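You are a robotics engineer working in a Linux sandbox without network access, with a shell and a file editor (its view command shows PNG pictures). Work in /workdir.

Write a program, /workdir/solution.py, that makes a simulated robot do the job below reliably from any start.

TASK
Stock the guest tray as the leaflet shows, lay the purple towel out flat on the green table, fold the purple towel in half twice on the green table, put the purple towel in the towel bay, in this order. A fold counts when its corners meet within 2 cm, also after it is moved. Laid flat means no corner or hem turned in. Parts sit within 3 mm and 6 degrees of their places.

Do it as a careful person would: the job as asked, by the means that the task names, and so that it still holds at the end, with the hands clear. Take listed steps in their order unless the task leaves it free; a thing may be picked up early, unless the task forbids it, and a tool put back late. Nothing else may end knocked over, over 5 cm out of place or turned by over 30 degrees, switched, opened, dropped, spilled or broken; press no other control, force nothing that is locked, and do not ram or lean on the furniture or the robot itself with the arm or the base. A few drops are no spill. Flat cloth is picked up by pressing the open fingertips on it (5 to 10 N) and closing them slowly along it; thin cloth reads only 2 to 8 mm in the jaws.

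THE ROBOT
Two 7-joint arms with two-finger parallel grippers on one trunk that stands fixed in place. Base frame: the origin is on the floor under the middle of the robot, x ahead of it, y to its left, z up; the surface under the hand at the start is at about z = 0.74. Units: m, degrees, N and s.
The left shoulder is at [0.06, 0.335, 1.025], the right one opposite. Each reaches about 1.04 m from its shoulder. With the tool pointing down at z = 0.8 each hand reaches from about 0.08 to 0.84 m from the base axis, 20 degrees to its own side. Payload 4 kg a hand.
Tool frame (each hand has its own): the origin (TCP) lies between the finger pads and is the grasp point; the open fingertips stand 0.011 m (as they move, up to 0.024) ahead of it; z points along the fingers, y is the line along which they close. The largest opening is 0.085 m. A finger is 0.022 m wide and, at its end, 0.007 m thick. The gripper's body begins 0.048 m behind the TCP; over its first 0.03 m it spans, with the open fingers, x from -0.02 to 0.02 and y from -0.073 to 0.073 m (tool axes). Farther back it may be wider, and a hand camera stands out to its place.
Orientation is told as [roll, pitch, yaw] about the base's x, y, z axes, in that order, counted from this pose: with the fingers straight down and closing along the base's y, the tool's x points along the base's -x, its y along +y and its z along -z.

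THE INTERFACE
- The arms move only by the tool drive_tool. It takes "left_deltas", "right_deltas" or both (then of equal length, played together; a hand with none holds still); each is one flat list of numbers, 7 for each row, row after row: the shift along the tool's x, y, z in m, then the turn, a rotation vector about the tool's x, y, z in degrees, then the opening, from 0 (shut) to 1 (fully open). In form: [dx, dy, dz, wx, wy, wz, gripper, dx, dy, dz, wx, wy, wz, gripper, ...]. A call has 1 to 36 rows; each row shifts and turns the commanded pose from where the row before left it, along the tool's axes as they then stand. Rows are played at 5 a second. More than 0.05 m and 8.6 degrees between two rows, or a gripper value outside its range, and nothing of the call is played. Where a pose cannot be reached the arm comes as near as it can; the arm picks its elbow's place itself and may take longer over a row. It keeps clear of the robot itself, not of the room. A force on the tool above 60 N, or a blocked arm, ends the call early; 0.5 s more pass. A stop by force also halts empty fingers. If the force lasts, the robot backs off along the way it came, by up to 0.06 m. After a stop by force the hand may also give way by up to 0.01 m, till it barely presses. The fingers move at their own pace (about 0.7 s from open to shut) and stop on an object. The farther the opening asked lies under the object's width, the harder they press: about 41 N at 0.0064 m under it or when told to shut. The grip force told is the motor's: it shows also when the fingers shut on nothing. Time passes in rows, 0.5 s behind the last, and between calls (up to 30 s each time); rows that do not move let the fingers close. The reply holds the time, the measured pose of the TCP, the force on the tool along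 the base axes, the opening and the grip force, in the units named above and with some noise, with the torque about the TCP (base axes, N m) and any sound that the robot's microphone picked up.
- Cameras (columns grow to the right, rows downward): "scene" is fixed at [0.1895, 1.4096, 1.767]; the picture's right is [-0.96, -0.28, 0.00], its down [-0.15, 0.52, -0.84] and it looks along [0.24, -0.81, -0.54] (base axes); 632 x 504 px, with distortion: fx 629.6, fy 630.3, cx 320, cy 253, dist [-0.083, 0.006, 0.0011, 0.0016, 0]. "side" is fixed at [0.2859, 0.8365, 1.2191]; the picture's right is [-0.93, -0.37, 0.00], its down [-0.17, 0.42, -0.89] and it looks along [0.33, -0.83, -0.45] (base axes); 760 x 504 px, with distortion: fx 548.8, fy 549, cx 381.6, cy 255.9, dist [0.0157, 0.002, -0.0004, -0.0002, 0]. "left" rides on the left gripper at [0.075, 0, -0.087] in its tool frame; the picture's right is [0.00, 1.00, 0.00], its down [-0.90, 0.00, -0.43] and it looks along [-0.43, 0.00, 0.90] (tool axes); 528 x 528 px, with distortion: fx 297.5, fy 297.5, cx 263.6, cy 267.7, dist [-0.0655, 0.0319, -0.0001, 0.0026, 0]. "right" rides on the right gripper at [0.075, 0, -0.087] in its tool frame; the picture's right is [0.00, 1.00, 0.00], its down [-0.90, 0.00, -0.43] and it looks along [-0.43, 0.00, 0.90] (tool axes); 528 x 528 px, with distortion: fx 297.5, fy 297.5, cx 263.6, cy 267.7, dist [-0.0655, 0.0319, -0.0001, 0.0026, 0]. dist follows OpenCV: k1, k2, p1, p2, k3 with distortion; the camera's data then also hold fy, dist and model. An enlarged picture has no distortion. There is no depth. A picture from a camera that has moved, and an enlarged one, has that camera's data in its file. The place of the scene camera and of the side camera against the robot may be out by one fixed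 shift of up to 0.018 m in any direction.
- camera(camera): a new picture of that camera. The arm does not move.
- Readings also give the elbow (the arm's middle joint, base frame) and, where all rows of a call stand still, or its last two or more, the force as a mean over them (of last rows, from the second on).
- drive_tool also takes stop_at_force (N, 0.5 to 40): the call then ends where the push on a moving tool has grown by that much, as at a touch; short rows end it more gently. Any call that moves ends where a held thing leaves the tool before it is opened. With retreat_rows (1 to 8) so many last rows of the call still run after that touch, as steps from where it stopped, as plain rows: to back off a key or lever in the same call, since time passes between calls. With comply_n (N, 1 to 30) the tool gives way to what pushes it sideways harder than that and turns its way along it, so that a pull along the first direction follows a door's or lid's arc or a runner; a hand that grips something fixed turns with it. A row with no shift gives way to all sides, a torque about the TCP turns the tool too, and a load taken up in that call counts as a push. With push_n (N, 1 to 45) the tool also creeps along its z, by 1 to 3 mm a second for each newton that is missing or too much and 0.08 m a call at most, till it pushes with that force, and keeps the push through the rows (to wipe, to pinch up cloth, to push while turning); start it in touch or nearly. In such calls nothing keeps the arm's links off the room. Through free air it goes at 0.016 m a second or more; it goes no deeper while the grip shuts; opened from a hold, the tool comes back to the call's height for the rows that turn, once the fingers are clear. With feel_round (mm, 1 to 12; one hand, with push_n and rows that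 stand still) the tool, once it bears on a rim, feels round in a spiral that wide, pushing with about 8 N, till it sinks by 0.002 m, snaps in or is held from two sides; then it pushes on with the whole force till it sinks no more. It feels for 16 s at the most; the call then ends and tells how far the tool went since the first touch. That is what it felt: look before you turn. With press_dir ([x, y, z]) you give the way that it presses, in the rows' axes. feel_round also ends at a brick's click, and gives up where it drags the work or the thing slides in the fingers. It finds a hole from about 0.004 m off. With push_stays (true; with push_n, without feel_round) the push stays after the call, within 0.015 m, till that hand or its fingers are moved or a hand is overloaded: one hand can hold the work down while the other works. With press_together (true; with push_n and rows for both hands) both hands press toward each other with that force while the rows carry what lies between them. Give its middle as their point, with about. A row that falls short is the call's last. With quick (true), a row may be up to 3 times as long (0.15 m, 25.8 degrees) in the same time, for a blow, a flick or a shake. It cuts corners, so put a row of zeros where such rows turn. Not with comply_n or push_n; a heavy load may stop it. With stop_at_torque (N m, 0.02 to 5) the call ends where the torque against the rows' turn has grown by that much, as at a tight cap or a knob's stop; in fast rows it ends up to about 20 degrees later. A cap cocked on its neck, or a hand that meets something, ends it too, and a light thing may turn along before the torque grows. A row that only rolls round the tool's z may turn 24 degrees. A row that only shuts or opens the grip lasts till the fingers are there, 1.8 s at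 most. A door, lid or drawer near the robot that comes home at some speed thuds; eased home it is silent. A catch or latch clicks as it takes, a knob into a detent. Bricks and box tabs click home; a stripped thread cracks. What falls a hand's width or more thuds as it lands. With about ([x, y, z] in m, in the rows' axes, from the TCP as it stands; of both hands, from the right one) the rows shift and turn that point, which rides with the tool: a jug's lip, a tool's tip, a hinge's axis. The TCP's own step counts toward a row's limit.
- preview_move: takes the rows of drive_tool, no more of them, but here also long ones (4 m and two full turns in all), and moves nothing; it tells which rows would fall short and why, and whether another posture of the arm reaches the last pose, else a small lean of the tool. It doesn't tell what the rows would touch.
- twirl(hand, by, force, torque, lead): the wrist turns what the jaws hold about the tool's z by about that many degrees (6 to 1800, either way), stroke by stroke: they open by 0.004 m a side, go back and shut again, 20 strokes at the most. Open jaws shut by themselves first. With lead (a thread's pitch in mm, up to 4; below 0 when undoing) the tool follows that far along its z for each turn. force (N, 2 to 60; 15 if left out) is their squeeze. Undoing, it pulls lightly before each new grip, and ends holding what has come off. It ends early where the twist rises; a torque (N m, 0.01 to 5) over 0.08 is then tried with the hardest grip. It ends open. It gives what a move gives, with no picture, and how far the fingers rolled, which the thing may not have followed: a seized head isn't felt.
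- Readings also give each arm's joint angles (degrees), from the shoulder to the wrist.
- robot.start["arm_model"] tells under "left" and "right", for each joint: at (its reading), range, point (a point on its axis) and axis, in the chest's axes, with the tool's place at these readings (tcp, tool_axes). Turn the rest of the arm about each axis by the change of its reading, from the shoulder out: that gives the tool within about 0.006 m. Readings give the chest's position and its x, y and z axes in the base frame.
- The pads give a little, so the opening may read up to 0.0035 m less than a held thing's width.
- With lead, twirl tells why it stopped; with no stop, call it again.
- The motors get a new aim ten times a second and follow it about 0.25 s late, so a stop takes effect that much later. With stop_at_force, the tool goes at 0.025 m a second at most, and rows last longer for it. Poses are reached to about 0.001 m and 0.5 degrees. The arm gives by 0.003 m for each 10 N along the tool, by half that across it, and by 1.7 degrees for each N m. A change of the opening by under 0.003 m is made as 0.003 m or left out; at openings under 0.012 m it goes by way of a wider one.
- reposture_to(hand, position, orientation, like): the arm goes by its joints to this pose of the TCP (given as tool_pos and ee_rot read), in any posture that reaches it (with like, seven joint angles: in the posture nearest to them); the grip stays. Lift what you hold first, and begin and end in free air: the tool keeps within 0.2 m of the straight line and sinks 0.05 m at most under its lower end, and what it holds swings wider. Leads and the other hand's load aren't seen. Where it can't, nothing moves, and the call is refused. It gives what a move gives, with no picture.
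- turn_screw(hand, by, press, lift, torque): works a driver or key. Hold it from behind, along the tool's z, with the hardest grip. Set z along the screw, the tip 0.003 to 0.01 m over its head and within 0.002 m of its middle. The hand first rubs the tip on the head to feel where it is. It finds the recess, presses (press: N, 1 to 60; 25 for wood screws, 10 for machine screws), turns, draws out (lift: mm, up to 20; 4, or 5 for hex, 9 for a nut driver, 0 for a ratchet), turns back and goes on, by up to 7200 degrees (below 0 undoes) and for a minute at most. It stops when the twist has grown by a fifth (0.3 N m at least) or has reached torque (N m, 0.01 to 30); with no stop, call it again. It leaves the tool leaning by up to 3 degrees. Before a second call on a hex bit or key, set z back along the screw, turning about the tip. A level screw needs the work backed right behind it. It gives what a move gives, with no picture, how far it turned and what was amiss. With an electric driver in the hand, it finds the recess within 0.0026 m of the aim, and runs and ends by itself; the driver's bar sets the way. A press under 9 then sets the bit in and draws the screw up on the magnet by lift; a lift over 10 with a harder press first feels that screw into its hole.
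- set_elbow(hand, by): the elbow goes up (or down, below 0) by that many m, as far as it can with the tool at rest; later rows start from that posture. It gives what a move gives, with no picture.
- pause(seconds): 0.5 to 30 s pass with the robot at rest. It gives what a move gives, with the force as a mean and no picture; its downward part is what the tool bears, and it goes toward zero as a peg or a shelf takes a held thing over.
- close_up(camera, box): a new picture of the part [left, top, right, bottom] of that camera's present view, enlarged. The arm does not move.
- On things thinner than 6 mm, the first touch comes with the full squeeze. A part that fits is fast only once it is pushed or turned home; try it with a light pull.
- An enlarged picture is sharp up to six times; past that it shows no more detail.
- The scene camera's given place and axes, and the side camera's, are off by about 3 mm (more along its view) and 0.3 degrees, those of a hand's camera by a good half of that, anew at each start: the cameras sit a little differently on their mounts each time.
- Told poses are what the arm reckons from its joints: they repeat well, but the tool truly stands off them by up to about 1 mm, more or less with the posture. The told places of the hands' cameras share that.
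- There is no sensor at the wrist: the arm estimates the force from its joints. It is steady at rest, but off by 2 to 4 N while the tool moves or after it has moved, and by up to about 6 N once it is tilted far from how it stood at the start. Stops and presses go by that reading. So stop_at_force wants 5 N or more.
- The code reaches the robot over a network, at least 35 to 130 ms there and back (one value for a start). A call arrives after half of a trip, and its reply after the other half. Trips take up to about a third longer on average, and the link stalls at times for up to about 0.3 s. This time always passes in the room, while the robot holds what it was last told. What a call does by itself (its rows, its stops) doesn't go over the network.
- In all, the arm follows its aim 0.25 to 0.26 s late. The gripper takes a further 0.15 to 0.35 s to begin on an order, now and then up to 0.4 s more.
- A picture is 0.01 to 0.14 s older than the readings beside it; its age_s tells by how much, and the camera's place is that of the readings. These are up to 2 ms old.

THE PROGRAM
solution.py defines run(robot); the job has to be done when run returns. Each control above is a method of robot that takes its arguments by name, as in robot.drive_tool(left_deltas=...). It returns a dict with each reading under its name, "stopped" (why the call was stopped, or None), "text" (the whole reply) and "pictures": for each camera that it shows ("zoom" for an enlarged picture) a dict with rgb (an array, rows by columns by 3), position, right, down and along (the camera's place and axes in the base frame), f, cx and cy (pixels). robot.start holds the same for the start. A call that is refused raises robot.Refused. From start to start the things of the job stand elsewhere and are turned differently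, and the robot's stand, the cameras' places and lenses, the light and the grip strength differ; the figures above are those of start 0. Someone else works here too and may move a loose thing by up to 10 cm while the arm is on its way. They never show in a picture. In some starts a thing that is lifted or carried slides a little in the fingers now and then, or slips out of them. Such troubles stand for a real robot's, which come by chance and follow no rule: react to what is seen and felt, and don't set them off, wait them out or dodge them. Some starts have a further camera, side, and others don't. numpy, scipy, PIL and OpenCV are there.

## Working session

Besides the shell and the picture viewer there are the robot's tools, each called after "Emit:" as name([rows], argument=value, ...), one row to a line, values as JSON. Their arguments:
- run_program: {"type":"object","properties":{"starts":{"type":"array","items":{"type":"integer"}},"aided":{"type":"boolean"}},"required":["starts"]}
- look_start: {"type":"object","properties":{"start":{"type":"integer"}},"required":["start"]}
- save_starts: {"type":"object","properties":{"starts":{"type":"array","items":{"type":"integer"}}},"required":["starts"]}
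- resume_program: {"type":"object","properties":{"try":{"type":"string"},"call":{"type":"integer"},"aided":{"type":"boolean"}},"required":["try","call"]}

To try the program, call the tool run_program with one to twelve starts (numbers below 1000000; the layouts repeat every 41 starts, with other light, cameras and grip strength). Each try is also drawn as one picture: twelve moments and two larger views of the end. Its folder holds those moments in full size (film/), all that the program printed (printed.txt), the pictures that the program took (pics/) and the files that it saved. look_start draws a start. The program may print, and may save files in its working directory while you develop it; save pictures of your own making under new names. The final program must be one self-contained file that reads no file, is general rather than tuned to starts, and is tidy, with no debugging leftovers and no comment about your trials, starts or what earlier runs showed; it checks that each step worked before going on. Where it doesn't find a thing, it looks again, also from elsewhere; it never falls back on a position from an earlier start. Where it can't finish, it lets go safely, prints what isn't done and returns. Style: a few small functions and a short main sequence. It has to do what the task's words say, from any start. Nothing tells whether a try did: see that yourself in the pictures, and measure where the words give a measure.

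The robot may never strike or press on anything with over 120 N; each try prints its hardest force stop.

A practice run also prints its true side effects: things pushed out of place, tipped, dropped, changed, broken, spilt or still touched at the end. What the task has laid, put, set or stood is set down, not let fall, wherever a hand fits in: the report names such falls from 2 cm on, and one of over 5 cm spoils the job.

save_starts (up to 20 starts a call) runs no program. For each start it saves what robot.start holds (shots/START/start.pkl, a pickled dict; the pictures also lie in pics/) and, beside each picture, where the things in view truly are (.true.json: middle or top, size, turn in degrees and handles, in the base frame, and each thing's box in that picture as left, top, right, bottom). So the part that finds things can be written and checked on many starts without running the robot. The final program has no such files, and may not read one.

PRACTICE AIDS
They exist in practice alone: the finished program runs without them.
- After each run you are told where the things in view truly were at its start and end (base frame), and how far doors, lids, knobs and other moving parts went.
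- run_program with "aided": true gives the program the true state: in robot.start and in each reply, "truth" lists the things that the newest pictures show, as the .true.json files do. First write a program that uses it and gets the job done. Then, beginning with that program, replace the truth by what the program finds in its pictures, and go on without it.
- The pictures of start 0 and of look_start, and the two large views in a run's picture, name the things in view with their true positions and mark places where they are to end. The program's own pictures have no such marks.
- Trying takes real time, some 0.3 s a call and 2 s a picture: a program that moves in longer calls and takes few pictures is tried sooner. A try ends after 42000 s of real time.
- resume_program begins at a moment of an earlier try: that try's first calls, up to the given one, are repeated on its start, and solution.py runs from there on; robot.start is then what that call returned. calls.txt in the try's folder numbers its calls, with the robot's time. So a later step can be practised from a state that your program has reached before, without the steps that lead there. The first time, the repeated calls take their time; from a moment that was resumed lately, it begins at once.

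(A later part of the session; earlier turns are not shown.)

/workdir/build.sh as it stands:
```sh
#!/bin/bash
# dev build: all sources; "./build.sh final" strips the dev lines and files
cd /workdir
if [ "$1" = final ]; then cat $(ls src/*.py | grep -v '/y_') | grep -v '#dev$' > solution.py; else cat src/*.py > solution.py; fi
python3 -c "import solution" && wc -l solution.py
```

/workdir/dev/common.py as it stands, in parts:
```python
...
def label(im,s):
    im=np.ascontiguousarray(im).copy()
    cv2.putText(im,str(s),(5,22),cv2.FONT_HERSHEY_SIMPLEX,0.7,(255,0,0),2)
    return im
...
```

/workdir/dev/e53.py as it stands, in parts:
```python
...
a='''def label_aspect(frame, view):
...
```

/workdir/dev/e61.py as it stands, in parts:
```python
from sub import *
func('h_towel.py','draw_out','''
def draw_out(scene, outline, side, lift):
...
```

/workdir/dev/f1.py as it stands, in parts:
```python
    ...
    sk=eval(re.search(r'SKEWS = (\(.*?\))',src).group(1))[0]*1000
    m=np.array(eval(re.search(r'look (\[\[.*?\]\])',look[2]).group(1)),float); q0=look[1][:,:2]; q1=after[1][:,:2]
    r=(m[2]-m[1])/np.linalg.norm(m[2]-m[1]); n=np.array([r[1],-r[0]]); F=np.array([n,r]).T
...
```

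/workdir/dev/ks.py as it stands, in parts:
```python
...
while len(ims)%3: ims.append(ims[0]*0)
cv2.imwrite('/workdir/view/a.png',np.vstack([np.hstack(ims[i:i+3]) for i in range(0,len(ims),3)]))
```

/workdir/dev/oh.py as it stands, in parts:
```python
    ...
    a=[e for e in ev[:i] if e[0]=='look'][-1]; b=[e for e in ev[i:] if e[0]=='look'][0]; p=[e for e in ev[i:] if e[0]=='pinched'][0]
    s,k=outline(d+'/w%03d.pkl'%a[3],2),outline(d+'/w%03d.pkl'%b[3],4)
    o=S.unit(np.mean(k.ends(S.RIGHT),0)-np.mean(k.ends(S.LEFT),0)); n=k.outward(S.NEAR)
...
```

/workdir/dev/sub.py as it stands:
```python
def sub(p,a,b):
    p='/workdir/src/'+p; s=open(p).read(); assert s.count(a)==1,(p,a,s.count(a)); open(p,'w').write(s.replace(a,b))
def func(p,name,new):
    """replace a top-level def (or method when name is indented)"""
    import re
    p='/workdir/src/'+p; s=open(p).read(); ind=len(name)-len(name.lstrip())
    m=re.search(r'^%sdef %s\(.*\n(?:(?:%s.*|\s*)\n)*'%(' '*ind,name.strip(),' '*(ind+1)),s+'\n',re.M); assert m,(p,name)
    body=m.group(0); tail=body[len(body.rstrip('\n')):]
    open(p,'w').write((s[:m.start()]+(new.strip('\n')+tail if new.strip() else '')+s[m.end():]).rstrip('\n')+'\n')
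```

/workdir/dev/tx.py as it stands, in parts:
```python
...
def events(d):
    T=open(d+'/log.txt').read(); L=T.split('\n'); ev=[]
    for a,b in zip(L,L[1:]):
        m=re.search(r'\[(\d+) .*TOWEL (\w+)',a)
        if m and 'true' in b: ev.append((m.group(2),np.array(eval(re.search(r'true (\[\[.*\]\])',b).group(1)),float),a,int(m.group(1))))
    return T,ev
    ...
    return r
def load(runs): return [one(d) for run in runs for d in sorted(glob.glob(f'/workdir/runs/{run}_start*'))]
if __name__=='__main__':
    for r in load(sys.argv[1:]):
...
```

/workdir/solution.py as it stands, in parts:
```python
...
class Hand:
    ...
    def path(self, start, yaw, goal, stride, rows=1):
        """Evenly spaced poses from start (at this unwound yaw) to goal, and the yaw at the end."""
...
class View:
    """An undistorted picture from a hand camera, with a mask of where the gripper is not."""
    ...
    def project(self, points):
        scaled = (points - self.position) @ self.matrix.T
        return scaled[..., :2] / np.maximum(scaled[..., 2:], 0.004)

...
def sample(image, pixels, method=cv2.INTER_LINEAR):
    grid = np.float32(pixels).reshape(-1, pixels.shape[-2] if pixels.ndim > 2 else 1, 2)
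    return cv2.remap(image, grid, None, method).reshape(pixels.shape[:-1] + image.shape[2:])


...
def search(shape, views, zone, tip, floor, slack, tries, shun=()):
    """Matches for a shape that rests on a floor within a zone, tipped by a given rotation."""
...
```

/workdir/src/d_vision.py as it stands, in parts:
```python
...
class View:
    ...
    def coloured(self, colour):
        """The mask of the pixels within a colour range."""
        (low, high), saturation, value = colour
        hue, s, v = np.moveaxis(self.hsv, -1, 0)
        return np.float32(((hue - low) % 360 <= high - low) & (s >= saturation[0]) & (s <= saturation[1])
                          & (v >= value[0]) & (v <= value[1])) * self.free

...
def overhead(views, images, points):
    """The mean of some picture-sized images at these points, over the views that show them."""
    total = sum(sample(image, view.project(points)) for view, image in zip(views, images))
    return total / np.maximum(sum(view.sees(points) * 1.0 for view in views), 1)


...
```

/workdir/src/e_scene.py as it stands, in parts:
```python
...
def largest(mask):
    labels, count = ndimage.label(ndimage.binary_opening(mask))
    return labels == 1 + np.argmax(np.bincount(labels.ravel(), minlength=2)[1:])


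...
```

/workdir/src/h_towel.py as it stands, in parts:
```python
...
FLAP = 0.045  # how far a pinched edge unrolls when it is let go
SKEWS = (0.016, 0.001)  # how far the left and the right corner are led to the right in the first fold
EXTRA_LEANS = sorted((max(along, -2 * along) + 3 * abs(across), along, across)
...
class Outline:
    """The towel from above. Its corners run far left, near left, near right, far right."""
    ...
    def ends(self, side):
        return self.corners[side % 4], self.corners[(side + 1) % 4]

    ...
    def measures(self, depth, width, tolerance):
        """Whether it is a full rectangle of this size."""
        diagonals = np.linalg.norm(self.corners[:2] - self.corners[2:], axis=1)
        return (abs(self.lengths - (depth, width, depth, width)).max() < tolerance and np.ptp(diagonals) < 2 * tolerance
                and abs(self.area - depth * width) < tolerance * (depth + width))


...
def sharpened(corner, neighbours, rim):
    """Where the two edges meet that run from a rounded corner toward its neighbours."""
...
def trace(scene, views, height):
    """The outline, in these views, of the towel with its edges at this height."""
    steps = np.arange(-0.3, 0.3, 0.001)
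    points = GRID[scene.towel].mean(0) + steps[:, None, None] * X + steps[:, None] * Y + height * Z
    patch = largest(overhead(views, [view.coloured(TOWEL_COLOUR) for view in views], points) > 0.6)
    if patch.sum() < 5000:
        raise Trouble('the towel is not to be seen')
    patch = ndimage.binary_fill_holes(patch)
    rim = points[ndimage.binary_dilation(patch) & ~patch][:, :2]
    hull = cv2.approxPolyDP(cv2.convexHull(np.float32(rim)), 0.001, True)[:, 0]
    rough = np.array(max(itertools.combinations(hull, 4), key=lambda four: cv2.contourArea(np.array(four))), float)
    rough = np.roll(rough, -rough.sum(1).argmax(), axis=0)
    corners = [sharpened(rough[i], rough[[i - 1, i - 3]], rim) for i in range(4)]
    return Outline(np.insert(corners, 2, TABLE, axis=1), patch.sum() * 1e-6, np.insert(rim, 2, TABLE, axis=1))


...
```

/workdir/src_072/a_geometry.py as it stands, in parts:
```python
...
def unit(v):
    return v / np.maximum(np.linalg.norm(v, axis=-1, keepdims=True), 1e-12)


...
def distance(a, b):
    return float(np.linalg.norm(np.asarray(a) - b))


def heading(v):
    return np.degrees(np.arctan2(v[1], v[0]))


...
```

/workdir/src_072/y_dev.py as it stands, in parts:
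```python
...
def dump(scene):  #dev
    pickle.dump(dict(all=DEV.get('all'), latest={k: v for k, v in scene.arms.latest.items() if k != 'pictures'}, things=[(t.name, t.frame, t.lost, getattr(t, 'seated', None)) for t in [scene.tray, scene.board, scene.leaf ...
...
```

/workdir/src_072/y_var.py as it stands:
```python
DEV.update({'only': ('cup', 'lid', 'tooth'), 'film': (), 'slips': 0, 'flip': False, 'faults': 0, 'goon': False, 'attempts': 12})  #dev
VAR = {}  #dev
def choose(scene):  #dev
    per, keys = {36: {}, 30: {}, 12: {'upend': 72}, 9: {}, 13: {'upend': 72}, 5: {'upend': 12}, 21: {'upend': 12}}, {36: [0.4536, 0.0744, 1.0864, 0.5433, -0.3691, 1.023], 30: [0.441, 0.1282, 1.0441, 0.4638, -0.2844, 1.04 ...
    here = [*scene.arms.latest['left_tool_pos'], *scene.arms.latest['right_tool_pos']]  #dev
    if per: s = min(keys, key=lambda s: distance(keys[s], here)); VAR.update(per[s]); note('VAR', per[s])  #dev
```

```bash
cd /workdir/dev && cat ../src/d_vision.py | sed -n 1,130p; ls ../runs/067_start399 | head -50; grep -n "def overhead" -A12 ../src/*.py
```

```text
# ---------------------------------------------------------------- pictures

CAMERA_MOUNT, CAMERA_AXIS = np.array([0.075, 0, -0.087]), np.array([-0.43, 0, 0.9])
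FAINT_EDGE = 0.005
SURE, LIKELY = 0.74, 0.42  # match scores
by_score = itemgetter(0)
CELL = 0.004
GRID = np.array([[(x, y, TABLE) for y in np.arange(-0.92, 0.8, CELL)] for x in np.arange(0.16, 1.08, CELL)])


class View:
    """An undistorted picture from a hand camera, with a mask of where the gripper is not."""

    def __init__(self, picture, tool, width, mount, balance=1):
        lens = np.array([[picture['f'], 0, picture['cx']], [0, picture.get('fy', picture['f']), picture['cy']], [0, 0, 1]])
        distortion = np.array(picture.get('dist', [0.0] * 5))
        self.rgb = cv2.undistort(np.float32(picture['rgb'][..., :3] / 255 * balance), lens, distortion)
        self.position = place(tool, mount)
        self.matrix = lens @ np.array([picture['right'], picture['down'], picture['along']])
        self.free = np.ones(self.rgb.shape[:2], np.uint8)
        for block in hand_blocks(width)[:10]:
            corners = np.array(list(itertools.product(*block.T)))
            self.fill(self.free, place(tool, corners), 0)
        self.free = cv2.erode(self.free, np.ones((5, 5), np.uint8), borderValue=0)

    def depth(self, points):
        return (points - self.position) @ self.matrix[2]

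    def project(self, points):
        scaled = (points - self.position) @ self.matrix.T
        return scaled[..., :2] / np.maximum(scaled[..., 2:], 0.004)

    def pixels_per_metre(self, point):
        return np.linalg.norm(np.cross(self.matrix[0], self.matrix[2])) / max(self.depth(point), 0.05)

    def on_level(self, pixels, height):
        """Where the rays through these pixels meet a level plane."""
        rays = np.insert(np.asarray(pixels, float), 2, 1, axis=-1) @ np.linalg.inv(self.matrix).T
        return self.position + rays * (height - self.position[2]) / np.minimum(rays[..., 2:], -1e-3)

    def fill(self, image, points, value):
        cv2.fillConvexPoly(image, cv2.convexHull(np.int32(np.round(self.project(points)))), value)

    def sees(self, points):
        return sample(self.free, self.project(points), cv2.INTER_NEAREST) > 0

    def without(self, things):
        """The same view with the outlines of these things masked out."""
        view = copy.copy(self)
        view.free = self.free.copy()
        for thing in things:
            for solid in thing.shape.solids:
                grown = solid + 0.002 * unit(solid - solid.mean(0))
                self.fill(view.free, place(thing.frame, grown), 0)
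        view.edges = self.edges * view.free
        return view

    def table_colour(self):
        pixels = np.argwhere(self.free[::6, ::6])[:, ::-1] * 6
        x, y, _ = self.on_level(pixels, TABLE).T
        colours = self.rgb[pixels[:, 1], pixels[:, 0]][(x > 0.3) & (x < 0.85) & (abs(y) < 0.65)]
        greenness = np.log(colours[:, 1] / (np.maximum(colours[:, 0], colours[:, 2]) + 0.02) + 0.02)
        return np.median(colours[greenness > np.percentile(greenness, 65)], axis=0)

    def coloured(self, colour):
        """The mask of the pixels within a colour range."""
        (low, high), saturation, value = colour
        hue, s, v = np.moveaxis(self.hsv, -1, 0)
        return np.float32(((hue - low) % 360 <= high - low) & (s >= saturation[0]) & (s <= saturation[1])
                          & (v >= value[0]) & (v <= value[1])) * self.free

    @cached_property
    def hsv(self):
        return cv2.cvtColor(cv2.GaussianBlur(self.rgb, (0, 0), 1.0), cv2.COLOR_RGB2HSV)

    @cached_property
    def tones(self):
        """Brightness and two colour differences; the colours weigh more, as shadows lack them."""
        mix = np.float32([[0.33, 0.34, 0.33], [1.5, -1.5, 0], [0.75, 0.75, -1.5]])
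        return cv2.GaussianBlur(np.sqrt(self.rgb + 0.02) @ mix.T, (0, 0), 0.7)

    @cached_property
    def edges(self):
        """How much each pixel looks like an edge, for eight directions of its normal."""
        across, down = (cv2.Sobel(self.tones, cv2.CV_32F, *order, scale=1 / 8) for order in ((1, 0), (0, 1)))
        total = (across ** 2 + down ** 2).sum(-1)
        maps = []
        for angle in np.float32(np.arange(8) * np.pi / 8):
            power = ((across * np.cos(angle) + down * np.sin(angle)) ** 2).sum(-1)
            maps.append(cv2.GaussianBlur((power / (total + FAINT_EDGE ** 2)) ** 2, (0, 0), 0.8) * self.free)
        return np.array(maps)


def sample(image, pixels, method=cv2.INTER_LINEAR):
    grid = np.float32(pixels).reshape(-1, pixels.shape[-2] if pixels.ndim > 2 else 1, 2)
    return cv2.remap(image, grid, None, method).reshape(pixels.shape[:-1] + image.shape[2:])


def on_grid(image, points):
    """The values of a map of the table under these points."""
    return sample(np.float32(image), (points - GRID[0, 0])[..., 1::-1] / CELL)


def away_from(point):
    """How far each cell of the table is from the vertical through a point."""
    return np.linalg.norm(flat(GRID - point), axis=-1)


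def along_loop(view, corners):
    """Points on a closed line, evenly spaced in and around the picture, and its outward normals there."""
    sides = np.roll(corners, -1, axis=0) - corners
    pieces = 1 + int(abs(sides).max() / 0.02)
    corners = np.vstack([*(corners[:, None] + sides[:, None] * np.arange(pieces)[:, None] / pieces), corners[0]])
    pixels = view.project(corners)
    near = np.clip(pixels, -150, np.array(view.free.shape[::-1]) + 150)
    run = np.concatenate([[0], np.cumsum(np.linalg.norm(np.diff(near, axis=0), axis=1) + 1e-6)])
    count = int(np.clip(run[-1] / 3, 8, 200))
    side, part = np.divmod(np.interp((np.arange(count) + 0.5) * run[-1] / count, run, np.arange(len(run))), 1)
    side, sense = np.int32(side), np.sign(cv2.contourArea(np.float32(pixels), True))
    normals = unit(np.diff(pixels, axis=0)[side, ::-1] * (sense, -sense))
    return corners[side] + part[:, None] * np.diff(corners, axis=0)[side], normals


def outline(shape, frame, view):
    """The edges of a shape in a view: points, picture normals and whether each lies on a rim."""
    found, covers = [], []
    for solid in sorted((place(frame, solid) for solid in shape.solids), key=lambda s: distance(s.mean(0), view.position)):
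        pixels = np.float32(view.project(solid))
        hull = cv2.convexHull(pixels, returnPoints=False)[:, 0]
calls.txt
film
film.png
log.txt
pics
printed.txt
s014.pkl
s169.pkl
s225.pkl
solution.py
t374_look.jpg
t382_look.jpg
t391_look.jpg
t403_look.jpg
t418_look.jpg
t429_stowed.jpg
v016_cup_close.pkl
v021_cup_relay.pkl
v027_cup_close.pkl
v032_cup_seat.pkl
v034_cup_seat.pkl
v042_cup_check0.pkl
v042_cup_check1.pkl
v045_lid_close.pkl
v050_lid_relay.pkl
v056_lid_close.pkl
v061_lid_seat.pkl
v063_lid_seat.pkl
v071_lid_check0.pkl
v071_lid_check1.pkl
v074_toothbrushbox_close.pkl
v079_toothbrushbox_relay.pkl
v085_toothbrushbox_close.pkl
v091_toothbrushbox_seat.pkl
v093_toothbrushbox_seat.pkl
v101_toothbrushbox_check0.pkl
v101_toothbrushbox_check1.pkl
v105_toothbrushbox_close.pkl
v110_toothbrushbox_relay.pkl
v116_toothbrushbox_close.pkl
v122_toothbrushbox_seat.pkl
v124_toothbrushbox_seat.pkl
v129_toothbrushbox_seat.pkl
v134_toothbrushbox_seat.pkl
v139_toothbrushbox_seat.pkl
v144_toothbrushbox_seat.pkl
v151_toothbrushbox_relay.pkl
v172_toothbrushbox_close.pkl
v178_toothbrushbox_seat.pkl
v180_toothbrushbox_seat.pkl
../src/d_vision.py:294:def overhead(views, images, points):
../src/d_vision.py-295-    """The mean of some picture-sized images at these points, over the views that show them."""
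../src/d_vision.py-296-    total = sum(sample(image, view.project(points)) for view, image in zip(views, images))
../src/d_vision.py-297-    return total / np.maximum(sum(view.sees(points) * 1.0 for view in views), 1)
../src/d_vision.py-298-
../src/d_vision.py-299-
../src/d_vision.py-300-def candidates(shape, views, height, zone):
../src/d_vision.py-301-    """Points at this height where the shape's colour goes with edges that cross each other, likeliest first."""
../src/d_vision.py-302-    points, spread = flat(GRID) + Z * height, shape.size.max() / CELL / 2.7
../src/d_vision.py-303-    density = seen = 0
../src/d_vision.py-304-    for view in views:
../src/d_vision.py-305-        evidence = cv2.blur(np.dstack(view.edges), (5, 5)) * view.coloured(shape.colour)[..., None]
../src/d_vision.py-306-        by_direction = cv2.GaussianBlur(sample(evidence, view.project(points)) * zone[..., None], (0, 0), spread)
```

```bash
cd /workdir && ./build.sh >/dev/null; cd dev && cat > nl.py <<'EOF'
# views of the flat towel at the last look before the first fold
from tx import *
import pickle,cv2,os
sys.path.insert(0,'/workdir')
import solution as S
def views_of(w):
    out=[]
    for rgb,pos,mat,free in w['views']:
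        v=S.View.__new__(S.View); v.rgb=np.float32(rgb)/200; v.position=pos; v.matrix=mat; v.free=np.unpackbits(free)[:528*528].reshape(528,528); out.append(v)
    return out
def cases(runs):
    for run in runs:
        for d in sorted(glob.glob(f'/workdir/runs/{run}_start*')):
            try: T,ev=events(d)
            except Exception: continue
            t=[i for i,e in enumerate(ev) if e[0]=='turned']
            if not t: continue
            look=[e for e in ev[:t[0]] if e[0]=='look'][-1]; f=d+'/w%03d.pkl'%look[3]
            if not os.path.exists(f): continue
            w=pickle.load(open(f,'rb'))
            m=np.array(eval(re.search(r'look (\[\[.*?\]\])',look[2]).group(1)),float)/1000
            yield d.split('/')[-1].replace('start',''),w,m,ev,t[0]
def patch(v,c,h,R=0.045,k=3):
    s=np.arange(R,-R,-0.001/k); g=np.array([c[0],c[1],h])+s[:,None,None]*S.X+s[:,None]*S.Y
    im=np.uint8(np.clip(S.sample(v.rgb,v.project(g))*230,0,255)).copy()
    px=lambda q:(int((R-(q[1]-c[1]))*1000*k),int((R-(q[0]-c[0]))*1000*k))
    return im,px
if __name__=='__main__':
    rows=[]
    for name,w,m,ev,i in cases(sys.argv[1:]):
        tr=np.array(w['true']); r=(m[2]-m[1])/np.linalg.norm(m[2]-m[1]); e=(m[1]-tr[1,:2])@r*1000
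        print(name,round(e,1),np.round(tr[:,2]*1000-740))
        if e<-2.9:
            ims=[]
            for v in views_of(w):
                im,px=patch(v,tr[1],0.746); cv2.circle(im,px(tr[1]),3,(255,0,0),-1); cv2.circle(im,px(m[1]),3,(255,255,0),1); cv2.putText(im,name+' %.0f'%e,(2,14),0,0.45,(255,255,255)); ims.append(im)
            rows.append(np.hstack(ims))
    rows=rows[:8]; rows+=[rows[0]*0]*(len(rows)%2)
    cv2.imwrite('/workdir/view/a.png',np.vstack([np.hstack(rows[i:i+2]) for i in range(0,len(rows),2)])[...,::-1])
EOF
python3 nl.py 067 069 070
```

```text
067_399 -6.0 [3. 3. 3. 4.]
067_413 -3.0 [3. 5. 3. 4.]
067_425 -3.0 [3. 3. 3. 4.]
067_430 2.0 [3. 4. 3. 4.]
067_438 0.0 [3. 3. 3. 3.]
067_441 -1.1 [3. 3. 3. 3.]
067_445 0.0 [3. 3. 3. 4.]
069_0 -3.0 [3. 3. 3. 3.]
069_14 2.0 [3. 3. 3. 3.]
069_2 -0.2 [3. 3. 3. 3.]
069_21 -2.0 [3. 3. 3. 3.]
069_32 -5.0 [3. 5. 3. 4.]
069_38 -3.0 [3. 3. 3. 4.]
069_5 -2.0 [3. 3. 3. 3.]
070_495 -2.1 [3. 3. 3. 4.]
070_499 0.0 [3. 3. 3. 3.]
070_502 -1.4 [3. 3. 3. 3.]
070_505 0.0 [3. 3. 3. 3.]
070_507 -3.0 [3. 6. 3. 4.]
070_512 -2.0 [3. 3. 3. 3.]
070_516 1.0 [3. 5. 3. 4.]
070_520 -2.0 [3. 3. 3. 3.]
070_522 3.0 [3. 3. 3. 4.]
070_525 -2.0 [3. 3. 3. 4.]
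070_527 0.0 [3. 3. 3. 4.]
070_528 -2.0 [3. 3. 3. 3.]
```

View /workdir/view/a.png

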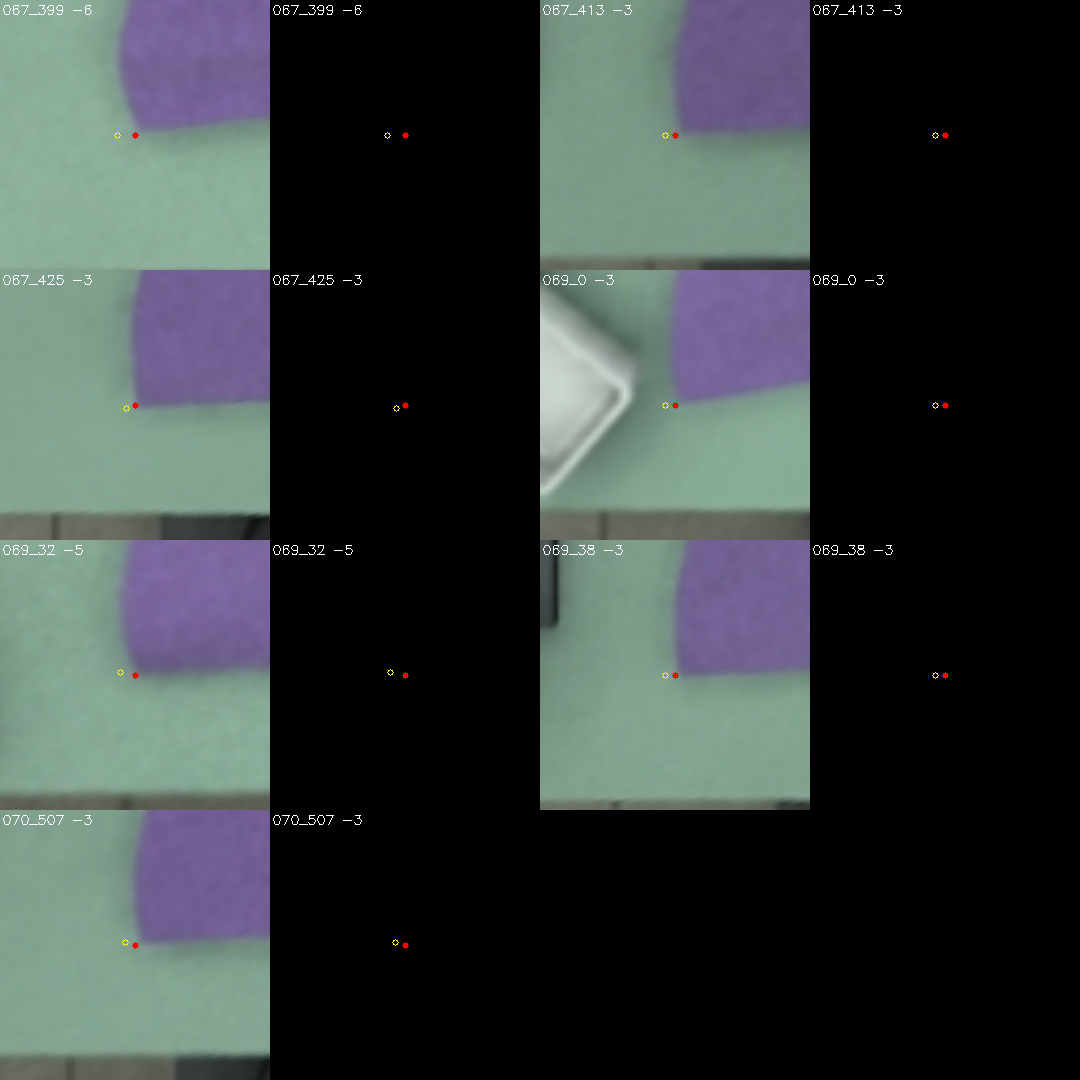

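```bash
cd /workdir/dev && cat > nl2.py <<'EOF'
from nl import *
import itertools
from scipy import ndimage
X,Y,Z=S.X,S.Y,S.Z
def rim_of(w,height=0.006):
    views=views_of(w); steps=np.arange(-0.3,0.3,0.001)
    points=w['towel']+steps[:,None,None]*X+steps[:,None]*Y+height*Z
    patch=S.largest(S.overhead(views,[v.coloured(S.TOWEL_COLOUR) for v in views],points)>0.6)
    patch=ndimage.binary_fill_holes(patch); rim=points[ndimage.binary_dilation(patch)&~patch][:,:2]
    hull=cv2.approxPolyDP(cv2.convexHull(np.float32(rim)),0.001,True)[:,0]
    rough=np.array(max(itertools.combinations(hull,4),key=lambda four:cv2.contourArea(np.array(four))),float)
    return rim,np.roll(rough,-rough.sum(1).argmax(),axis=0)
if __name__=='__main__':
    out=[]
    for name,w,m,ev,i in cases(sys.argv[1:]):
        if w['true']: out.append((name,*rim_of(w),np.array(w['true']),m))
    pickle.dump(out,open('rims.pkl','wb')); print(len(out))
EOF
ls ../runs | cut -c1-3 | uniq -c | tail -26 | tr '\n' ' '; python3 nl2.py 058 059 060 061 062 063 064 065 066 067 068 069 070 071
```

```text
      7 050       7 051       7 052       7 053       7 054       7 055       7 056       1 057       1 058       1 059       7 060       1 061       1 062       7 063       7 064       1 065       1 066       7 067       1 068       7 069      12 070       7 071      12 072       1 073       1 074       1 075 46
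```

```bash
cd /workdir/dev && python3 nl2.py 050 051 052 053 054 055 056 060 063 064 067 069 070 071 && cat > nl3.py <<'EOF'
from nl import *
R=pickle.load(open('rims.pkl','rb'))
def sharp(corner,neighbours,rim,lo=0.008,hi=0.045,deg=1,wid=0.007,it=1,lim=0.008):
  c0=corner
  for _ in range(it):
    normals,offsets=[],[]
    for nb in neighbours:
        along=S.unit(nb-corner); side=np.array((-along[1],along[0])); ahead,aside=(rim-corner)@along,(rim-corner)@side
        k=(lo<ahead)&(ahead<hi)&(abs(aside)<wid)
        if k.sum()<8: return corner
        p=np.polyfit(ahead[k],aside[k],deg)
        normals.append(side-p[-2]*along); offsets.append(normals[-1]@corner+p[-1])
    corner=np.linalg.lstsq(normals,offsets,rcond=None)[0]
  return corner if S.distance(c0,corner)<lim else c0
def stats(f,label):
    E=[]
    for name,rim,rough,tr,m in R:
        c=np.array([f(rough[i],rough[[i-1,i-3]],rim) for i in range(4)]); r=S.unit(c[2]-c[1]); F=np.array([[r[1],-r[0]],r]).T
        E.append((c-tr[:,:2])@F*1000)
    E=np.array(E); ok=abs(E).max((1,2))<30; E=E[ok]
    print(label.ljust(26),len(E),' | '.join('%4.1f±%3.1f %4.1f±%3.1f'%(E[:,i,0].mean(),E[:,i,0].std(),E[:,i,1].mean(),E[:,i,1].std()) for i in range(4)),' B range %.0f %.0f'%(E[:,1,1].min(),E[:,1,1].max()), 'A-B %.1f±%.1f'%((E[:,0,1]-E[:,1,1]).mean(),(E[:,0,1]-E[:,1,1]).std()))
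    return E
if __name__=='__main__':
  stats(lambda c,n,r:c,'rough'); stats(S.sharpened,'now')
  for k in [dict(lo=.004,hi=.02),dict(lo=.003,hi=.016),dict(lo=.004,hi=.025),dict(lo=.004,hi=.02,it=2),dict(lo=.004,hi=.04,deg=2),dict(lo=.004,hi=.04,deg=2,it=2),dict(lo=.004,hi=.05,deg=2,it=2,wid=.01),dict(lo=.004,hi=.016,it=3),dict(lo=.005,hi=.018,it=3,wid=.005),dict(lo=.004,hi=.03,deg=2,it=3)]:
    stats(lambda c,n,r:sharp(c,n,r,**k),' '.join('%s%g'%(a[0],b) for a,b in k.items()))
EOF
python3 nl3.py
```

```text
88
rough                      88  1.5±1.7  2.7±1.8 | -2.7±1.7  1.9±1.6 | -0.5±1.7 -2.0±1.8 |  2.3±1.9 -1.7±2.2  B range -1 5 A-B 0.8±2.7
now                        88 -0.5±1.0 -0.4±1.1 | -0.2±1.3 -1.1±2.3 |  1.3±1.1  1.4±1.7 | -0.2±1.3  1.1±1.4  B range -7 5 A-B 0.7±2.5
l0.004 h0.02               88  0.0±1.0  0.9±1.2 | -0.8±1.0  0.8±1.6 |  0.9±1.1 -0.2±1.1 |  0.6±1.4 -0.4±1.7  B range -5 4 A-B 0.1±1.7
l0.003 h0.016              88  0.2±1.0  1.0±1.1 | -0.9±1.0  0.9±1.4 |  0.8±1.2 -0.6±1.1 |  0.8±1.4 -0.7±1.6  B range -3 4 A-B 0.1±1.4
l0.004 h0.025              88 -0.1±1.0  0.7±1.2 | -0.7±1.0  0.6±1.7 |  1.1±1.1  0.1±1.2 |  0.5±1.4 -0.2±1.6  B range -4 5 A-B 0.1±1.8
l0.004 h0.02 i2            88  0.2±0.9  1.0±1.1 | -0.9±0.9  0.9±1.2 |  0.8±1.2 -0.4±1.0 |  0.6±1.3 -0.7±1.4  B range -2 4 A-B 0.1±1.2
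l0.004 h0.04 d2            88  0.1±1.0  1.3±1.3 | -0.8±1.1  1.4±1.9 |  1.0±1.1 -0.6±1.3 |  0.8±1.4 -0.8±1.6  B range -5 6 A-B -0.1±2.0
l0.004 h0.04 d2 i2         88  0.2±0.9  1.3±1.2 | -0.9±1.1  1.4±1.4 |  0.9±1.1 -0.8±1.1 |  0.8±1.3 -1.0±1.5  B range -3 5 A-B -0.1±1.5
l0.004 h0.05 d2 i2 w0.01   88 -0.0±1.0  1.3±1.2 | -0.9±1.0  1.3±1.6 |  1.1±1.1 -0.6±1.1 |  0.7±1.3 -0.9±1.5  B range -3 6 A-B -0.1±1.6
l0.004 h0.016 i3           88  0.3±1.0  1.0±1.2 | -0.8±1.0  1.0±1.1 |  0.8±1.2 -0.6±1.0 |  0.6±1.4 -0.9±1.4  B range -2 4 A-B 0.0±1.2
l0.005 h0.018 i3 w0.005    88  0.2±1.0  1.0±1.2 | -0.8±1.0  1.0±1.4 |  0.8±1.3 -0.7±1.4 |  0.6±1.3 -1.0±1.8  B range -2 5 A-B -0.0±1.5
l0.004 h0.03 d2 i3         88  0.4±1.0  1.2±1.3 | -0.9±1.0  1.3±1.4 |  0.6±1.2 -0.9±1.2 |  0.7±1.3 -1.1±1.5  B range -2 5 A-B -0.1±1.7
```

```bash
cd /workdir/dev && python3 tx.py 056 060 063 064 067 069 070 071
```

```text
056_335 d1 T0 r1  AB,DC  -3, 10  -8, -1 | aim  -5, 12 | ABD   3,  6   0,  2  -3,  0 zB 21 [ 8  8] | bay   2,  7   0,  1  -6,  6 zB 21 [ 8  8] 
056_339 d2 T0 l1  AB,DC   2, 10  -2, -4 | aim  -7,  9 | ABD   4,  5  -7,  1   0, -4 zB 25 [11 11] | bay   8,-25  -1,-27   7,-35 zB 23 [35 35] 
056_343 d2 T1 r1  AB,DC   2,  4   5,  0 | aim   0, 11 | ABD   4, 19   1,  6   8,  0 zB 22 [19 19] | bay  11, -1  11,-19  11, -5 zB 24 [21 21] 
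056_352 d2 T0 l1  AB,DC   1, 10   3, -5 | aim   1,  9 | ABD   2, 13   0,  7   5, -5 zB 23 [18 18] | bay   1,  2  -5, -2   5, -9 zB 22 [12 12] 
056_358 d2 T1 r1  AB,DC  11, 22   2,  4 | aim  -6, 17 | ABD  10, 10  -1, 11   5,  5 zB 24 [11 14] | bay   8,  9   1,  4   2, 11 zB 22 [11 12] 
056_362 d2 T4 l1  AB,DC  -1, 11  -6, -4 | aim  -4,  9 | ABD   3,  6  -4,  1  -2, -3 zB 24 [10 10] | bay   3,  1  -5, -1  -5,  4 zB 23 [ 8  8] 
056_364 d1 T1 r1  AB,DC   4, 14   0,  1 | aim  -6, 14 | ABD   2, 13  -4, 12   2,  1 zB 21 [12 13] | bay   1,  3  -1, -2   1,  6 zB 20 [ 5  7] 
060_0   d1 T1 l1  AB,DC   4, 13   3,  2 | aim  -1, 13 | ABD   7,  8  -2,  4   6,  2 zB 23 [ 9 10] {plan=[b, d, a, o, b], film=True}
060_14  d5 T1 {plan=[d, b, a, o, d], film=False}
060_2   d3 T1 l1  AB,DC   2,  7   2, -5 | aim  -3,  5 | ABD   4,  5  -3, -3   4, -4 zB 22 [10 10] {plan=[a, o, b, d, a], film=False}
060_21  d1 T1 l1  AB,DC  -7, 13   1,  1 | aim   2, 13 | ABD   6,  9   7,  2   3,  1 zB 22 [ 8 10] {plan=[o, b, d, a, o], film=False}
060_32  d2 T1 r1  AB,DC  -4, 12  -1, -1 | aim   0, 12 | ABD   4,  8   0,  3   1, -1 zB 24 [ 9  9] {plan=[o, a, d, b, o], film=False}
060_38  d2 T1 l1  AB,DC   0,  8   1, -3 | aim  -3,  8 | ABD   5,  6  -3,  0   4, -2 zB 24 [10 10] {plan=[a, d, o, b, a], film=False}
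060_5   d1 T1 l1  AB,DC   3, 14   2,  2 | aim  -2, 14 | ABD   5,  4  -5,  9   5,  2 zB 20 [12 13] {plan=[d, a, o, b, d], film=True}
063_10  d1 T2 r1  AB,DC   3, 14  -2,  0 | aim  -6, 15 | ABD   6, 14  -2, 11   0,  2 zB 25 [13 15] | bay   9,  0   5, -6   0,  2 zB 26 [ 9  9] 
063_11  d2 T0 l1  AB,DC -16,  0  -2, -4 | aim   1,  7 | ABD  -6, 13   2,  0   1, -4 zB 23 [18 18] | bay  -2, 10   3,  2   0,  5 zB 22 [ 9 10] 
063_15  d2 T2 r1  AB,DC  -2, 14  -2, -5 | aim  -2, 11 | ABD  -1,  8   3,  3   0, -5 zB 21 [13 13] | bay   2,  1   7, -7   0,  1 zB 19 [10 11] 
063_3   d2 T0 l1  AB,DC  -1,  6   6, -6 | aim   2,  7 | ABD   6,  8   4, -3   8, -7 zB 22 [15 15] | bay   3,  3   5,-14   7, -6 zB 22 [17 17] 
063_35  d2 T2 r1  AB,DC   2,  9  -4,  2 | aim  -4, 12 | ABD   1, 18  -7, 16  -1,  4 zB 20 [17 18] | bay  -1, 12  -6, 10  -1, -3 zB 17 [14 14] 
063_40  d1 T2 r1  AB,DC  -2, 12  -7,  1 | aim  -2, 12 | ABD  -2, 19  -6, 20  -5,  1 zB 18 [20 20] | bay  -1, 13   0,  9  -8, 10 zB 19 [12 12] 
063_6   d2 T0 l1  AB,DC   4,  9   3, -3 | aim  -1,  8 | ABD   8,  6   2, -2   6, -2 zB 24 [10 10] | bay   7,  6   0,  1   4,  7 zB 24 [ 8  9] 
064_10  d2 T0 r1  AB,DC  -6,  9   2, -8 | aim   2,  5 | ABD   6,  8   5, -2   6, -6 zB 22 [14 14] | bay   5, -1   6,-14   1, -4 zB 22 [14 14] 
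064_15  d2 T2 r1  AB,DC   0, 16  -5, -6 | aim  -4,  7 | ABD  -1, 10   0,  7  -3, -5 zB 20 [15 15] | bay -36,204 -32,197 -38,194 zB 13 [199 206] 
064_24  d2 T0 l1  AB,DC   1,  7   2, -6 | aim   0,  6 | ABD   6,  8   2, -4   5, -6 zB 21 [14 14] | bay   3,  3   4,-16   2, -5 zB 21 [19 19] 
064_26  d2 T0 r1  AB,DC  -4, 13  -4, -4 | aim  -2, 12 | ABD   1, 11  -1,  7  -2, -3 zB 24 [14 14] | bay   2,  7  -2,  1  -6,  4 zB 22 [ 8  8] 
064_35  d2 T0 r1  AB,DC   2,  9  -7,  3 | aim  -6, 12 | ABD   2, 21  -5, 17  -3,  3 zB 19 [18 21] | bay   1, 36  -2, 32  -4, 26 zB 13 [32 35] 
064_38  d2 T0 l1  AB,DC   4, 16   1, -2 | aim  -6, 12 | ABD  -3,  6  -3, -1   3, -1 zB 23 [ 9  9] | bay  -5, 14  -7,  7   1,  9 zB 21 [ 9 14] 
064_40  d2 T0 r1  AB,DC  -4, 15  -7, -2 | aim   0,  7 | ABD   0,  6   0, 12  -4, -2 zB 23 [12 14] | bay   6, -6   7,  0  -4,  0 zB 19 [12 12] 
067_399 d2 T2 r1  AB,DC  -2,  7  -3, -5 | aim  -5,  7 | ABD  -1, 11  -5, -1   0, -5 zB 24 [16 16] | bay  -3, 10  -3, -4  -4,  4 zB 24 [13 13] 
067_413 d2 T2 l1  AB,DC   2,  9   1, -3 | aim  -4,  8 | ABD   4, 10   0, -3   4, -3 zB 21 [13 13] | bay   3, 11   0, -9   2,  6 zB 21 [20 20] 
067_425 d2 T3 r1  AB,DC   4, 11   1, -2 | aim  -5,  9 | ABD   4, 12  -2,  5   4, -2 zB 25 [14 14] | bay   6, -4   1, -6  -3,  6 zB 25 [13 13] 
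067_430 d2 T0 l1  AB,DC   2, 14   0, -3 | aim  -3, 12 | ABD   1, 14   2,  8   2, -3 zB 20 [17 17] | bay  -4, 24   0, 21  -1, 13 zB 15 [20 24] 
067_438 d1 T0 l1  AB,DC  -8, 15   2,  1 | aim   2, 17 | ABD   7, 11  10,  5   6,  1 zB 20 [11 13] | bay   6,  6  12, -1   4,  8 zB 20 [12 12] 
067_441 d1 T4 l1  AB,DC   1, 13  -1,  3 | aim  -3, 17 | ABD   7, 10   2,  7   2,  3 zB 21 [ 8 12] | bay   9,  3   4,  0   0,  8 zB 21 [10 10] 
067_445 d2 T1 r1  AB,DC  -4, 11  -2,  0 | aim  -7, 16 | ABD   4, 17   0, 10   1,  1 zB 25 [16 17] | bay   1, 25   6, 16   0, 15 zB 18 [16 25] 
069_0   d1 T1 l1  AB,DC   4, 10   0,  3 | aim  -3, 16 | ABD   4, 13  -1,  2   3,  3 zB 23 [11 13] {plan=[l, s, m, c], film=True}
069_14  d1 T1 l1  AB,DC   1, 16  -1,  2 | aim -14, 21 | ABD -11,  9 -14,  8  -1,  2 zB 21 [16 16] {plan=[c, l, m, o], film=False}
069_2   d2 T1 l1  AB,DC  -4, 13  -2, -3 | aim   2,  7 | ABD   2, 10   8, -1   0, -3 zB 18 [13 13] {plan=[s, o, c, l], film=False}
069_21  d1 T1 l1  AB,DC  -4, 12  -4,  3 | aim   2, 15 | ABD   5,  7   6,  2  -1,  4 zB 22 [ 6  8] {plan=[o, l, s, m], film=False}
069_32  d2 T1 r1  AB,DC   2, 11  -3,  1 | aim  -6, 12 | ABD  -2, 21  -6, 20   0,  2 zB 18 [20 21] {plan=[s, c, l, m], film=False}
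069_38  d2 T1 l1  AB,DC   1, 10   6, -5 | aim   0,  8 | ABD   5,  9  -1,  1   7, -5 zB 25 [14 14] {plan=[l, m, s, o], film=False}
069_5   d1 T1 l1  AB,DC   3, 16   3,  2 | aim  -3, 16 | ABD   7,  5   0,  5   5,  3 zB 21 [ 7  8] {plan=[m, l, o, s], film=True}
070_495 d2 T0 l1  AB,DC   1, 11   1, -4 | aim  -4,  7 | ABD   3, 10  -4,  2   3, -4 zB 21 [14 14] | bay   0, 10  -3, -7  -1,  1 zB 21 [17 17] 
070_499 d1 T5 r1  AB,DC   4, 15   2, -1 | aim  -3, 11 | ABD   5, 12  -3, 11   4,  0 zB 21 [12 13] | bay   7,  5   3, -1   2,  7 zB 20 [ 7  8] 
070_502 d1 T0 r1  AB,DC   4, 16   1,  1 | aim  -5, 16 | ABD   7, 12   2,  7   5,  2 zB 22 [10 13] | bay   4, 10   3, -2   3,  9 zB 22 [12 12] 
070_505 d1 T3 l1  AB,DC   1, 18   2, -3 | aim  -1,  5 | ABD   7, -4  -2,  5   5, -3 zB 21 [12 12] | bay   7,-13   3, -4   1,  5 zB 22 [19 19] 
070_507 d2 T1 r1  AB,DC   2, 11   5, -4 | aim  -1,  4 | ABD  11,  3   2, -2   7, -4 zB 22 [10 11] | bay   5,  7   0, -3   7,  3 zB 20 [10 10] 
070_512 d2 T0 l1  AB,DC   0, 14  -2, -4 | aim  -5,  7 | ABD   3,  5  -1, -1   0, -4 zB 24 [ 9  9] | bay   4,  2  -3, -3  -4,  8 zB 23 [10 11] 
070_516 d2 T0 l1  AB,DC   0, 17  -6, -1 | aim  -5,  8 | ABD   4,  6   0,  5  -4,  0 zB 21 [10 10] | bay   1,  6   2,  1  -6,  8 zB 21 [10 10] 
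070_520 d1 T0 l1  AB,DC  -1, 13   0,  4 | aim  -2, 14 | ABD   2,  8   1,  2   3,  5 zB 21 [ 6  8] | bay   3,  7   0,  5   2, 10 zB 20 [10 10] 
070_522 d2 T0 l1  AB,DC   4, 18  -1, -1 | aim  -4, 11 | ABD   7,-11   0, -3   2, -1 zB 21 [11 13] | bay   6,-10  -2, -5   0,  9 zB 22 [19 19] 
070_525 d2 T0 r1  AB,DC   0, 14   2, -5 | aim  -1,  6 | ABD   5,  5   2,  0   4, -5 zB 23 [10 10] | bay   6, -1   4, -4  -1,  6 zB 23 [ 9 11] 
070_527 d2 T0 r1  AB,DC  -2, 14  -3, -4 | aim  -4,  8 | ABD   1,  3  -2,  4   0, -3 zB 24 [ 6  7] | bay   1,  6   3,  1   0,  5 zB 23 [ 5  6] 
070_528 d1 T8 r1  AB,DC   2, 13   3,  1 | aim  -2, 12 | ABD   6,  9  -2,  9   6,  1 zB 23 [ 9 11] | bay   5,  7  -1,  5   4,  7 zB 20 [ 8  9] 
071_12  d0 T2 {upend=72}
071_13  d0 T2 {upend=72}
071_21  d0 T2 {upend=12}
071_30  d0 T0 {}
071_36  d0 T0 {}
071_5   d0 T2 {upend=12}
071_9   d0 T0 {}
```

```bash
cd /workdir/dev && cat > nl4.py <<'EOF'
from nl2 import *
from nl3 import sharp
out={1:[],2:[],4:[]}
for run in sys.argv[1:]:
  for d in sorted(glob.glob(f'/workdir/runs/{run}_start*')):
    try: T,ev=events(d)
    except Exception: continue
    n=0
    for e in ev:
        if e[0]=='turned': n+=1
        if e[0]=='look' and os.path.exists(d+'/w%03d.pkl'%e[3]) and n<3:
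            w=pickle.load(open(d+'/w%03d.pkl'%e[3],'rb')); L=2**n
            try: rim,rough=rim_of(w,0.006*L)
            except Exception: continue
            a=np.array([S.sharpened(rough[i],rough[[i-1,i-3]],rim) for i in range(4)]); b=np.array([sharp(rough[i],rough[[i-1,i-3]],rim,lo=.004,hi=.018,it=3) for i in range(4)])
            out[L].append((d.split('/')[-1],a,b,np.array(w['true']),float(re.search(r'\] (0\.\d+)$',e[2]).group(1))))
pickle.dump(out,open('outl.pkl','wb'))
EOF
python3 nl4.py 056 063 064 067 069 070 && python3 - <<'EOF'
import pickle,sys,numpy as np
sys.path.insert(0,'/workdir'); import solution as S
out=pickle.load(open('outl.pkl','rb'))
O=lambda c,a:S.Outline(np.insert(c,2,0.74,axis=1),a,None)
print('flat accepted old/new')
for n,a,b,t,ar in out[1]:
    A,B=O(a,ar),O(b,ar); x,y=A.measures(S.SIDE,S.SIDE,.018),B.measures(S.SIDE,S.SIDE,.018)
    if x!=y: print(n,x,y,np.int32(A.lengths*1000),np.int32(B.lengths*1000),np.int32(1000*np.linalg.norm(t-np.roll(t,-1,0),axis=1)))
print(len(out[1]),sum(O(a,ar).measures(S.SIDE,S.SIDE,.018) for n,a,b,t,ar in out[1]))
for L in (2,4):
    D=[]
    for n,a,b,t,ar in out[L]:
        A,B=O(a,ar),O(b,ar); o=lambda Q:S.heading(np.mean(Q.ends(2),axis=0)-np.mean(Q.ends(0),axis=0))
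        D.append([*((B.middle-A.middle)[:2]*1000),o(B)-o(A),*((B.lengths-A.lengths)*1000)])
    print(L,len(D),np.round(np.mean(D,0),1),np.round(np.std(D,0),1))
EOF
```

```text
flat accepted old/new
064_start40 False True [319 312 300 298] [316 307 300 302] [319 308 297 295]
126 47
2 47 [-0.   0.8 -0.1 -2.2 -0.8 -1.4 -1.8] [0.8 0.8 0.3 3.1 2.  1.2 2.3]
4 77 [ 0.5  0.1 -0.  -2.7 -1.8 -1.1 -2.2] [1.1 1.  0.9 3.  1.6 2.9 3.3]
```

```bash
cd /workdir/dev && python3 - <<'EOF'
from sub import *
func('h_towel.py','sharpened','''def sharpened(rough, neighbours, rim, reach):
    """Where the two edges meet that run from a rounded corner toward its neighbours, going by their first stretch."""
    corner = rough
    for _ in range(3):
        normals, offsets = [], []
        for neighbour in neighbours:
            along = unit(neighbour - corner)
            across = np.array([-along[1], along[0]])
            ahead, aside = (rim - corner) @ along, (rim - corner) @ across
            near = (0.004 < ahead) & (ahead < reach) & (abs(aside) < 0.007)
            if near.sum() < 8 or np.ptp(ahead[near]) < 0.005:
                return rough
            slope, offset = np.polyfit(ahead[near], aside[near], 1)
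            normals.append(across - slope * along)
            offsets.append(normals[-1] @ corner + offset)
        corner = np.linalg.lstsq(normals, offsets, rcond=None)[0]
    return corner if distance(corner, rough) < 0.008 else rough
''')
sub('h_towel.py','sharpened(rough[i], rough[[i - 1, i - 3]], rim)','sharpened(rough[i], rough[[i - 1, i - 3]], rim, 0.011 + height)')
sub('h_towel.py','SKEWS = (0.016, 0.001)','SKEWS = (0.0175, 0.001)')
EOF
cd .. && ./build.sh && cd dev && python3 - <<'EOF'
from nl3 import *
stats(lambda c,n,r:S.sharpened(c,n,r,0.017),'new')
EOF
cat mkvar.py; cat ../src/y_var.py ../src/y_trial.py
```

```text
2178 solution.py
new                        88  0.2±1.0  1.0±1.2 | -0.8±1.0  1.0±1.1 |  0.8±1.2 -0.6±1.0 |  0.6±1.4 -0.8±1.4  B range -2 4 A-B 0.0±1.2
# mkvar.py 'DEV args' 'base dict' start:'dict args' ...  -> src/y_var.py, then builds
import sys,pickle,os
def mk(dev,base,per):
    keys={s:[round(float(v),4) for v in (lambda d:[*d['left_tool_pos'],*d['right_tool_pos']])(pickle.load(open(f'/workdir/shots/{s}/start.pkl','rb')))] for s in per}
    open('/workdir/src/y_var.py','w').write(f'''DEV.update({dev!r})  #dev
VAR = {base!r}  #dev
def choose(scene):  #dev
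    per, keys = {per!r}, {keys!r}  #dev
    here = [*scene.arms.latest['left_tool_pos'], *scene.arms.latest['right_tool_pos']]  #dev
    if per: s = min(keys, key=lambda s: distance(keys[s], here)); VAR.update(per[s]); note('VAR', per[s])  #dev
''')
    os.system('/workdir/build.sh')
TOWEL=dict(only=('towel',), film=(), slips=0, flip=False, faults=0, goon=False, attempts=2)
BASE=dict(inset=0.06,more=0.007,back=0.001,height=0.02,tilt=0,offset=0.01,bite=0.078,shut=0,open=0.06,lead=0.002,skews=(0.018,-0.003))
DEV.update({'only': ('towel',), 'film': (), 'slips': 0, 'flip': False, 'faults': 0, 'goon': False, 'attempts': 2})  #dev
VAR = {}  #dev
def choose(scene):  #dev
    per, keys = {}, {}  #dev
    here = [*scene.arms.latest['left_tool_pos'], *scene.arms.latest['right_tool_pos']]  #dev
    if per: s = min(keys, key=lambda s: distance(keys[s], here)); VAR.update(per[s]); note('VAR', per[s])  #dev
def true_corners():  #dev
    return mm([t for t in DEV.get('truth') or [] if t['name'] == 'purple towel' and 'own_corners' in t][0]['own_corners'])  #dev
def trial(scene):  #dev
    plan = VAR.pop('plan')  #dev
    for name in plan:  #dev
        V = dict(VAR, **VAR['kinds'][name])  #dev
        outline = look_at_towel(scene, 4); before = true_corners()  #dev
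        if not outline.measures(SIDE / 2, SIDE / 2, 0.07): return  #dev
        right = unit(np.mean(outline.ends(RIGHT), axis=0) - np.mean(outline.ends(LEFT), axis=0))  #dev
        outward = unit(np.mean(outline.ends(NEAR), axis=0) - np.mean(outline.ends(FAR), axis=0))  #dev
        edge = outline.edge(outline.middle + V['offset'] * right, outward); obstacles = Obstacles(scene)  #dev
        pinch = max([Pinch(hand, edge, outward, sense, V['bite'], 4) for sense in (1, -1) for hand in [scene.arms.left]], key=lambda p: ease(obstacles, p, [p.start, p.closing(0)]))  #dev
        hand = pinch.hand; park(scene, hand.other)  #dev
        take(scene, [pinch]); pinched = true_corners(); width = hand.reading('width')  #dev
        if V.get('film'): DEV['film'] = True; tnote('p%s' % name); DEV['film'] = ()  #dev
        tips = pinch.edge - pinch.outward * pinch.flap  #dev
        for tool in laying(pinch, outline, tips, outward, STRAIGHT)[0][::-1]: hand.go(tool, stride=0.018)  #dev
        hand.shift(0.04 * Z); hand.play()  #dev
        goal = tips - outward * 0.003  #dev
        way = laying(pinch, outline, goal, outward, V['ending'])[0]  #dev
        hand.go(way[0]).play()  #dev
        for i, tool in enumerate(way[1:]):  #dev
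            hand.go(tool, stride=0.015)  #dev
            if V.get('film') and i in (0, 1, 3): hand.play(); DEV['film'] = True; tnote('s%d%s' % (i, name)); DEV['film'] = ()  #dev
        hand.play(); laid = true_corners()  #dev
        let_packet_go(scene, pinch, outward)  #dev
        note('REP', repr((name, np.round(right[:2], 3).tolist(), before, pinched, laid, true_corners(), round(width, 4))), '#', mm(goal), mm(tips))  #dev
    look_at_towel(scene, 4)  #dev
    if VAR.get('stop'): raise Trouble('trial over')  #dev
```

```bash
cd /workdir/dev && python3 -c "from mkvar import *; mk(dict(TOWEL, attempts=2), {}, {})"
```

```text
2178 solution.py
```

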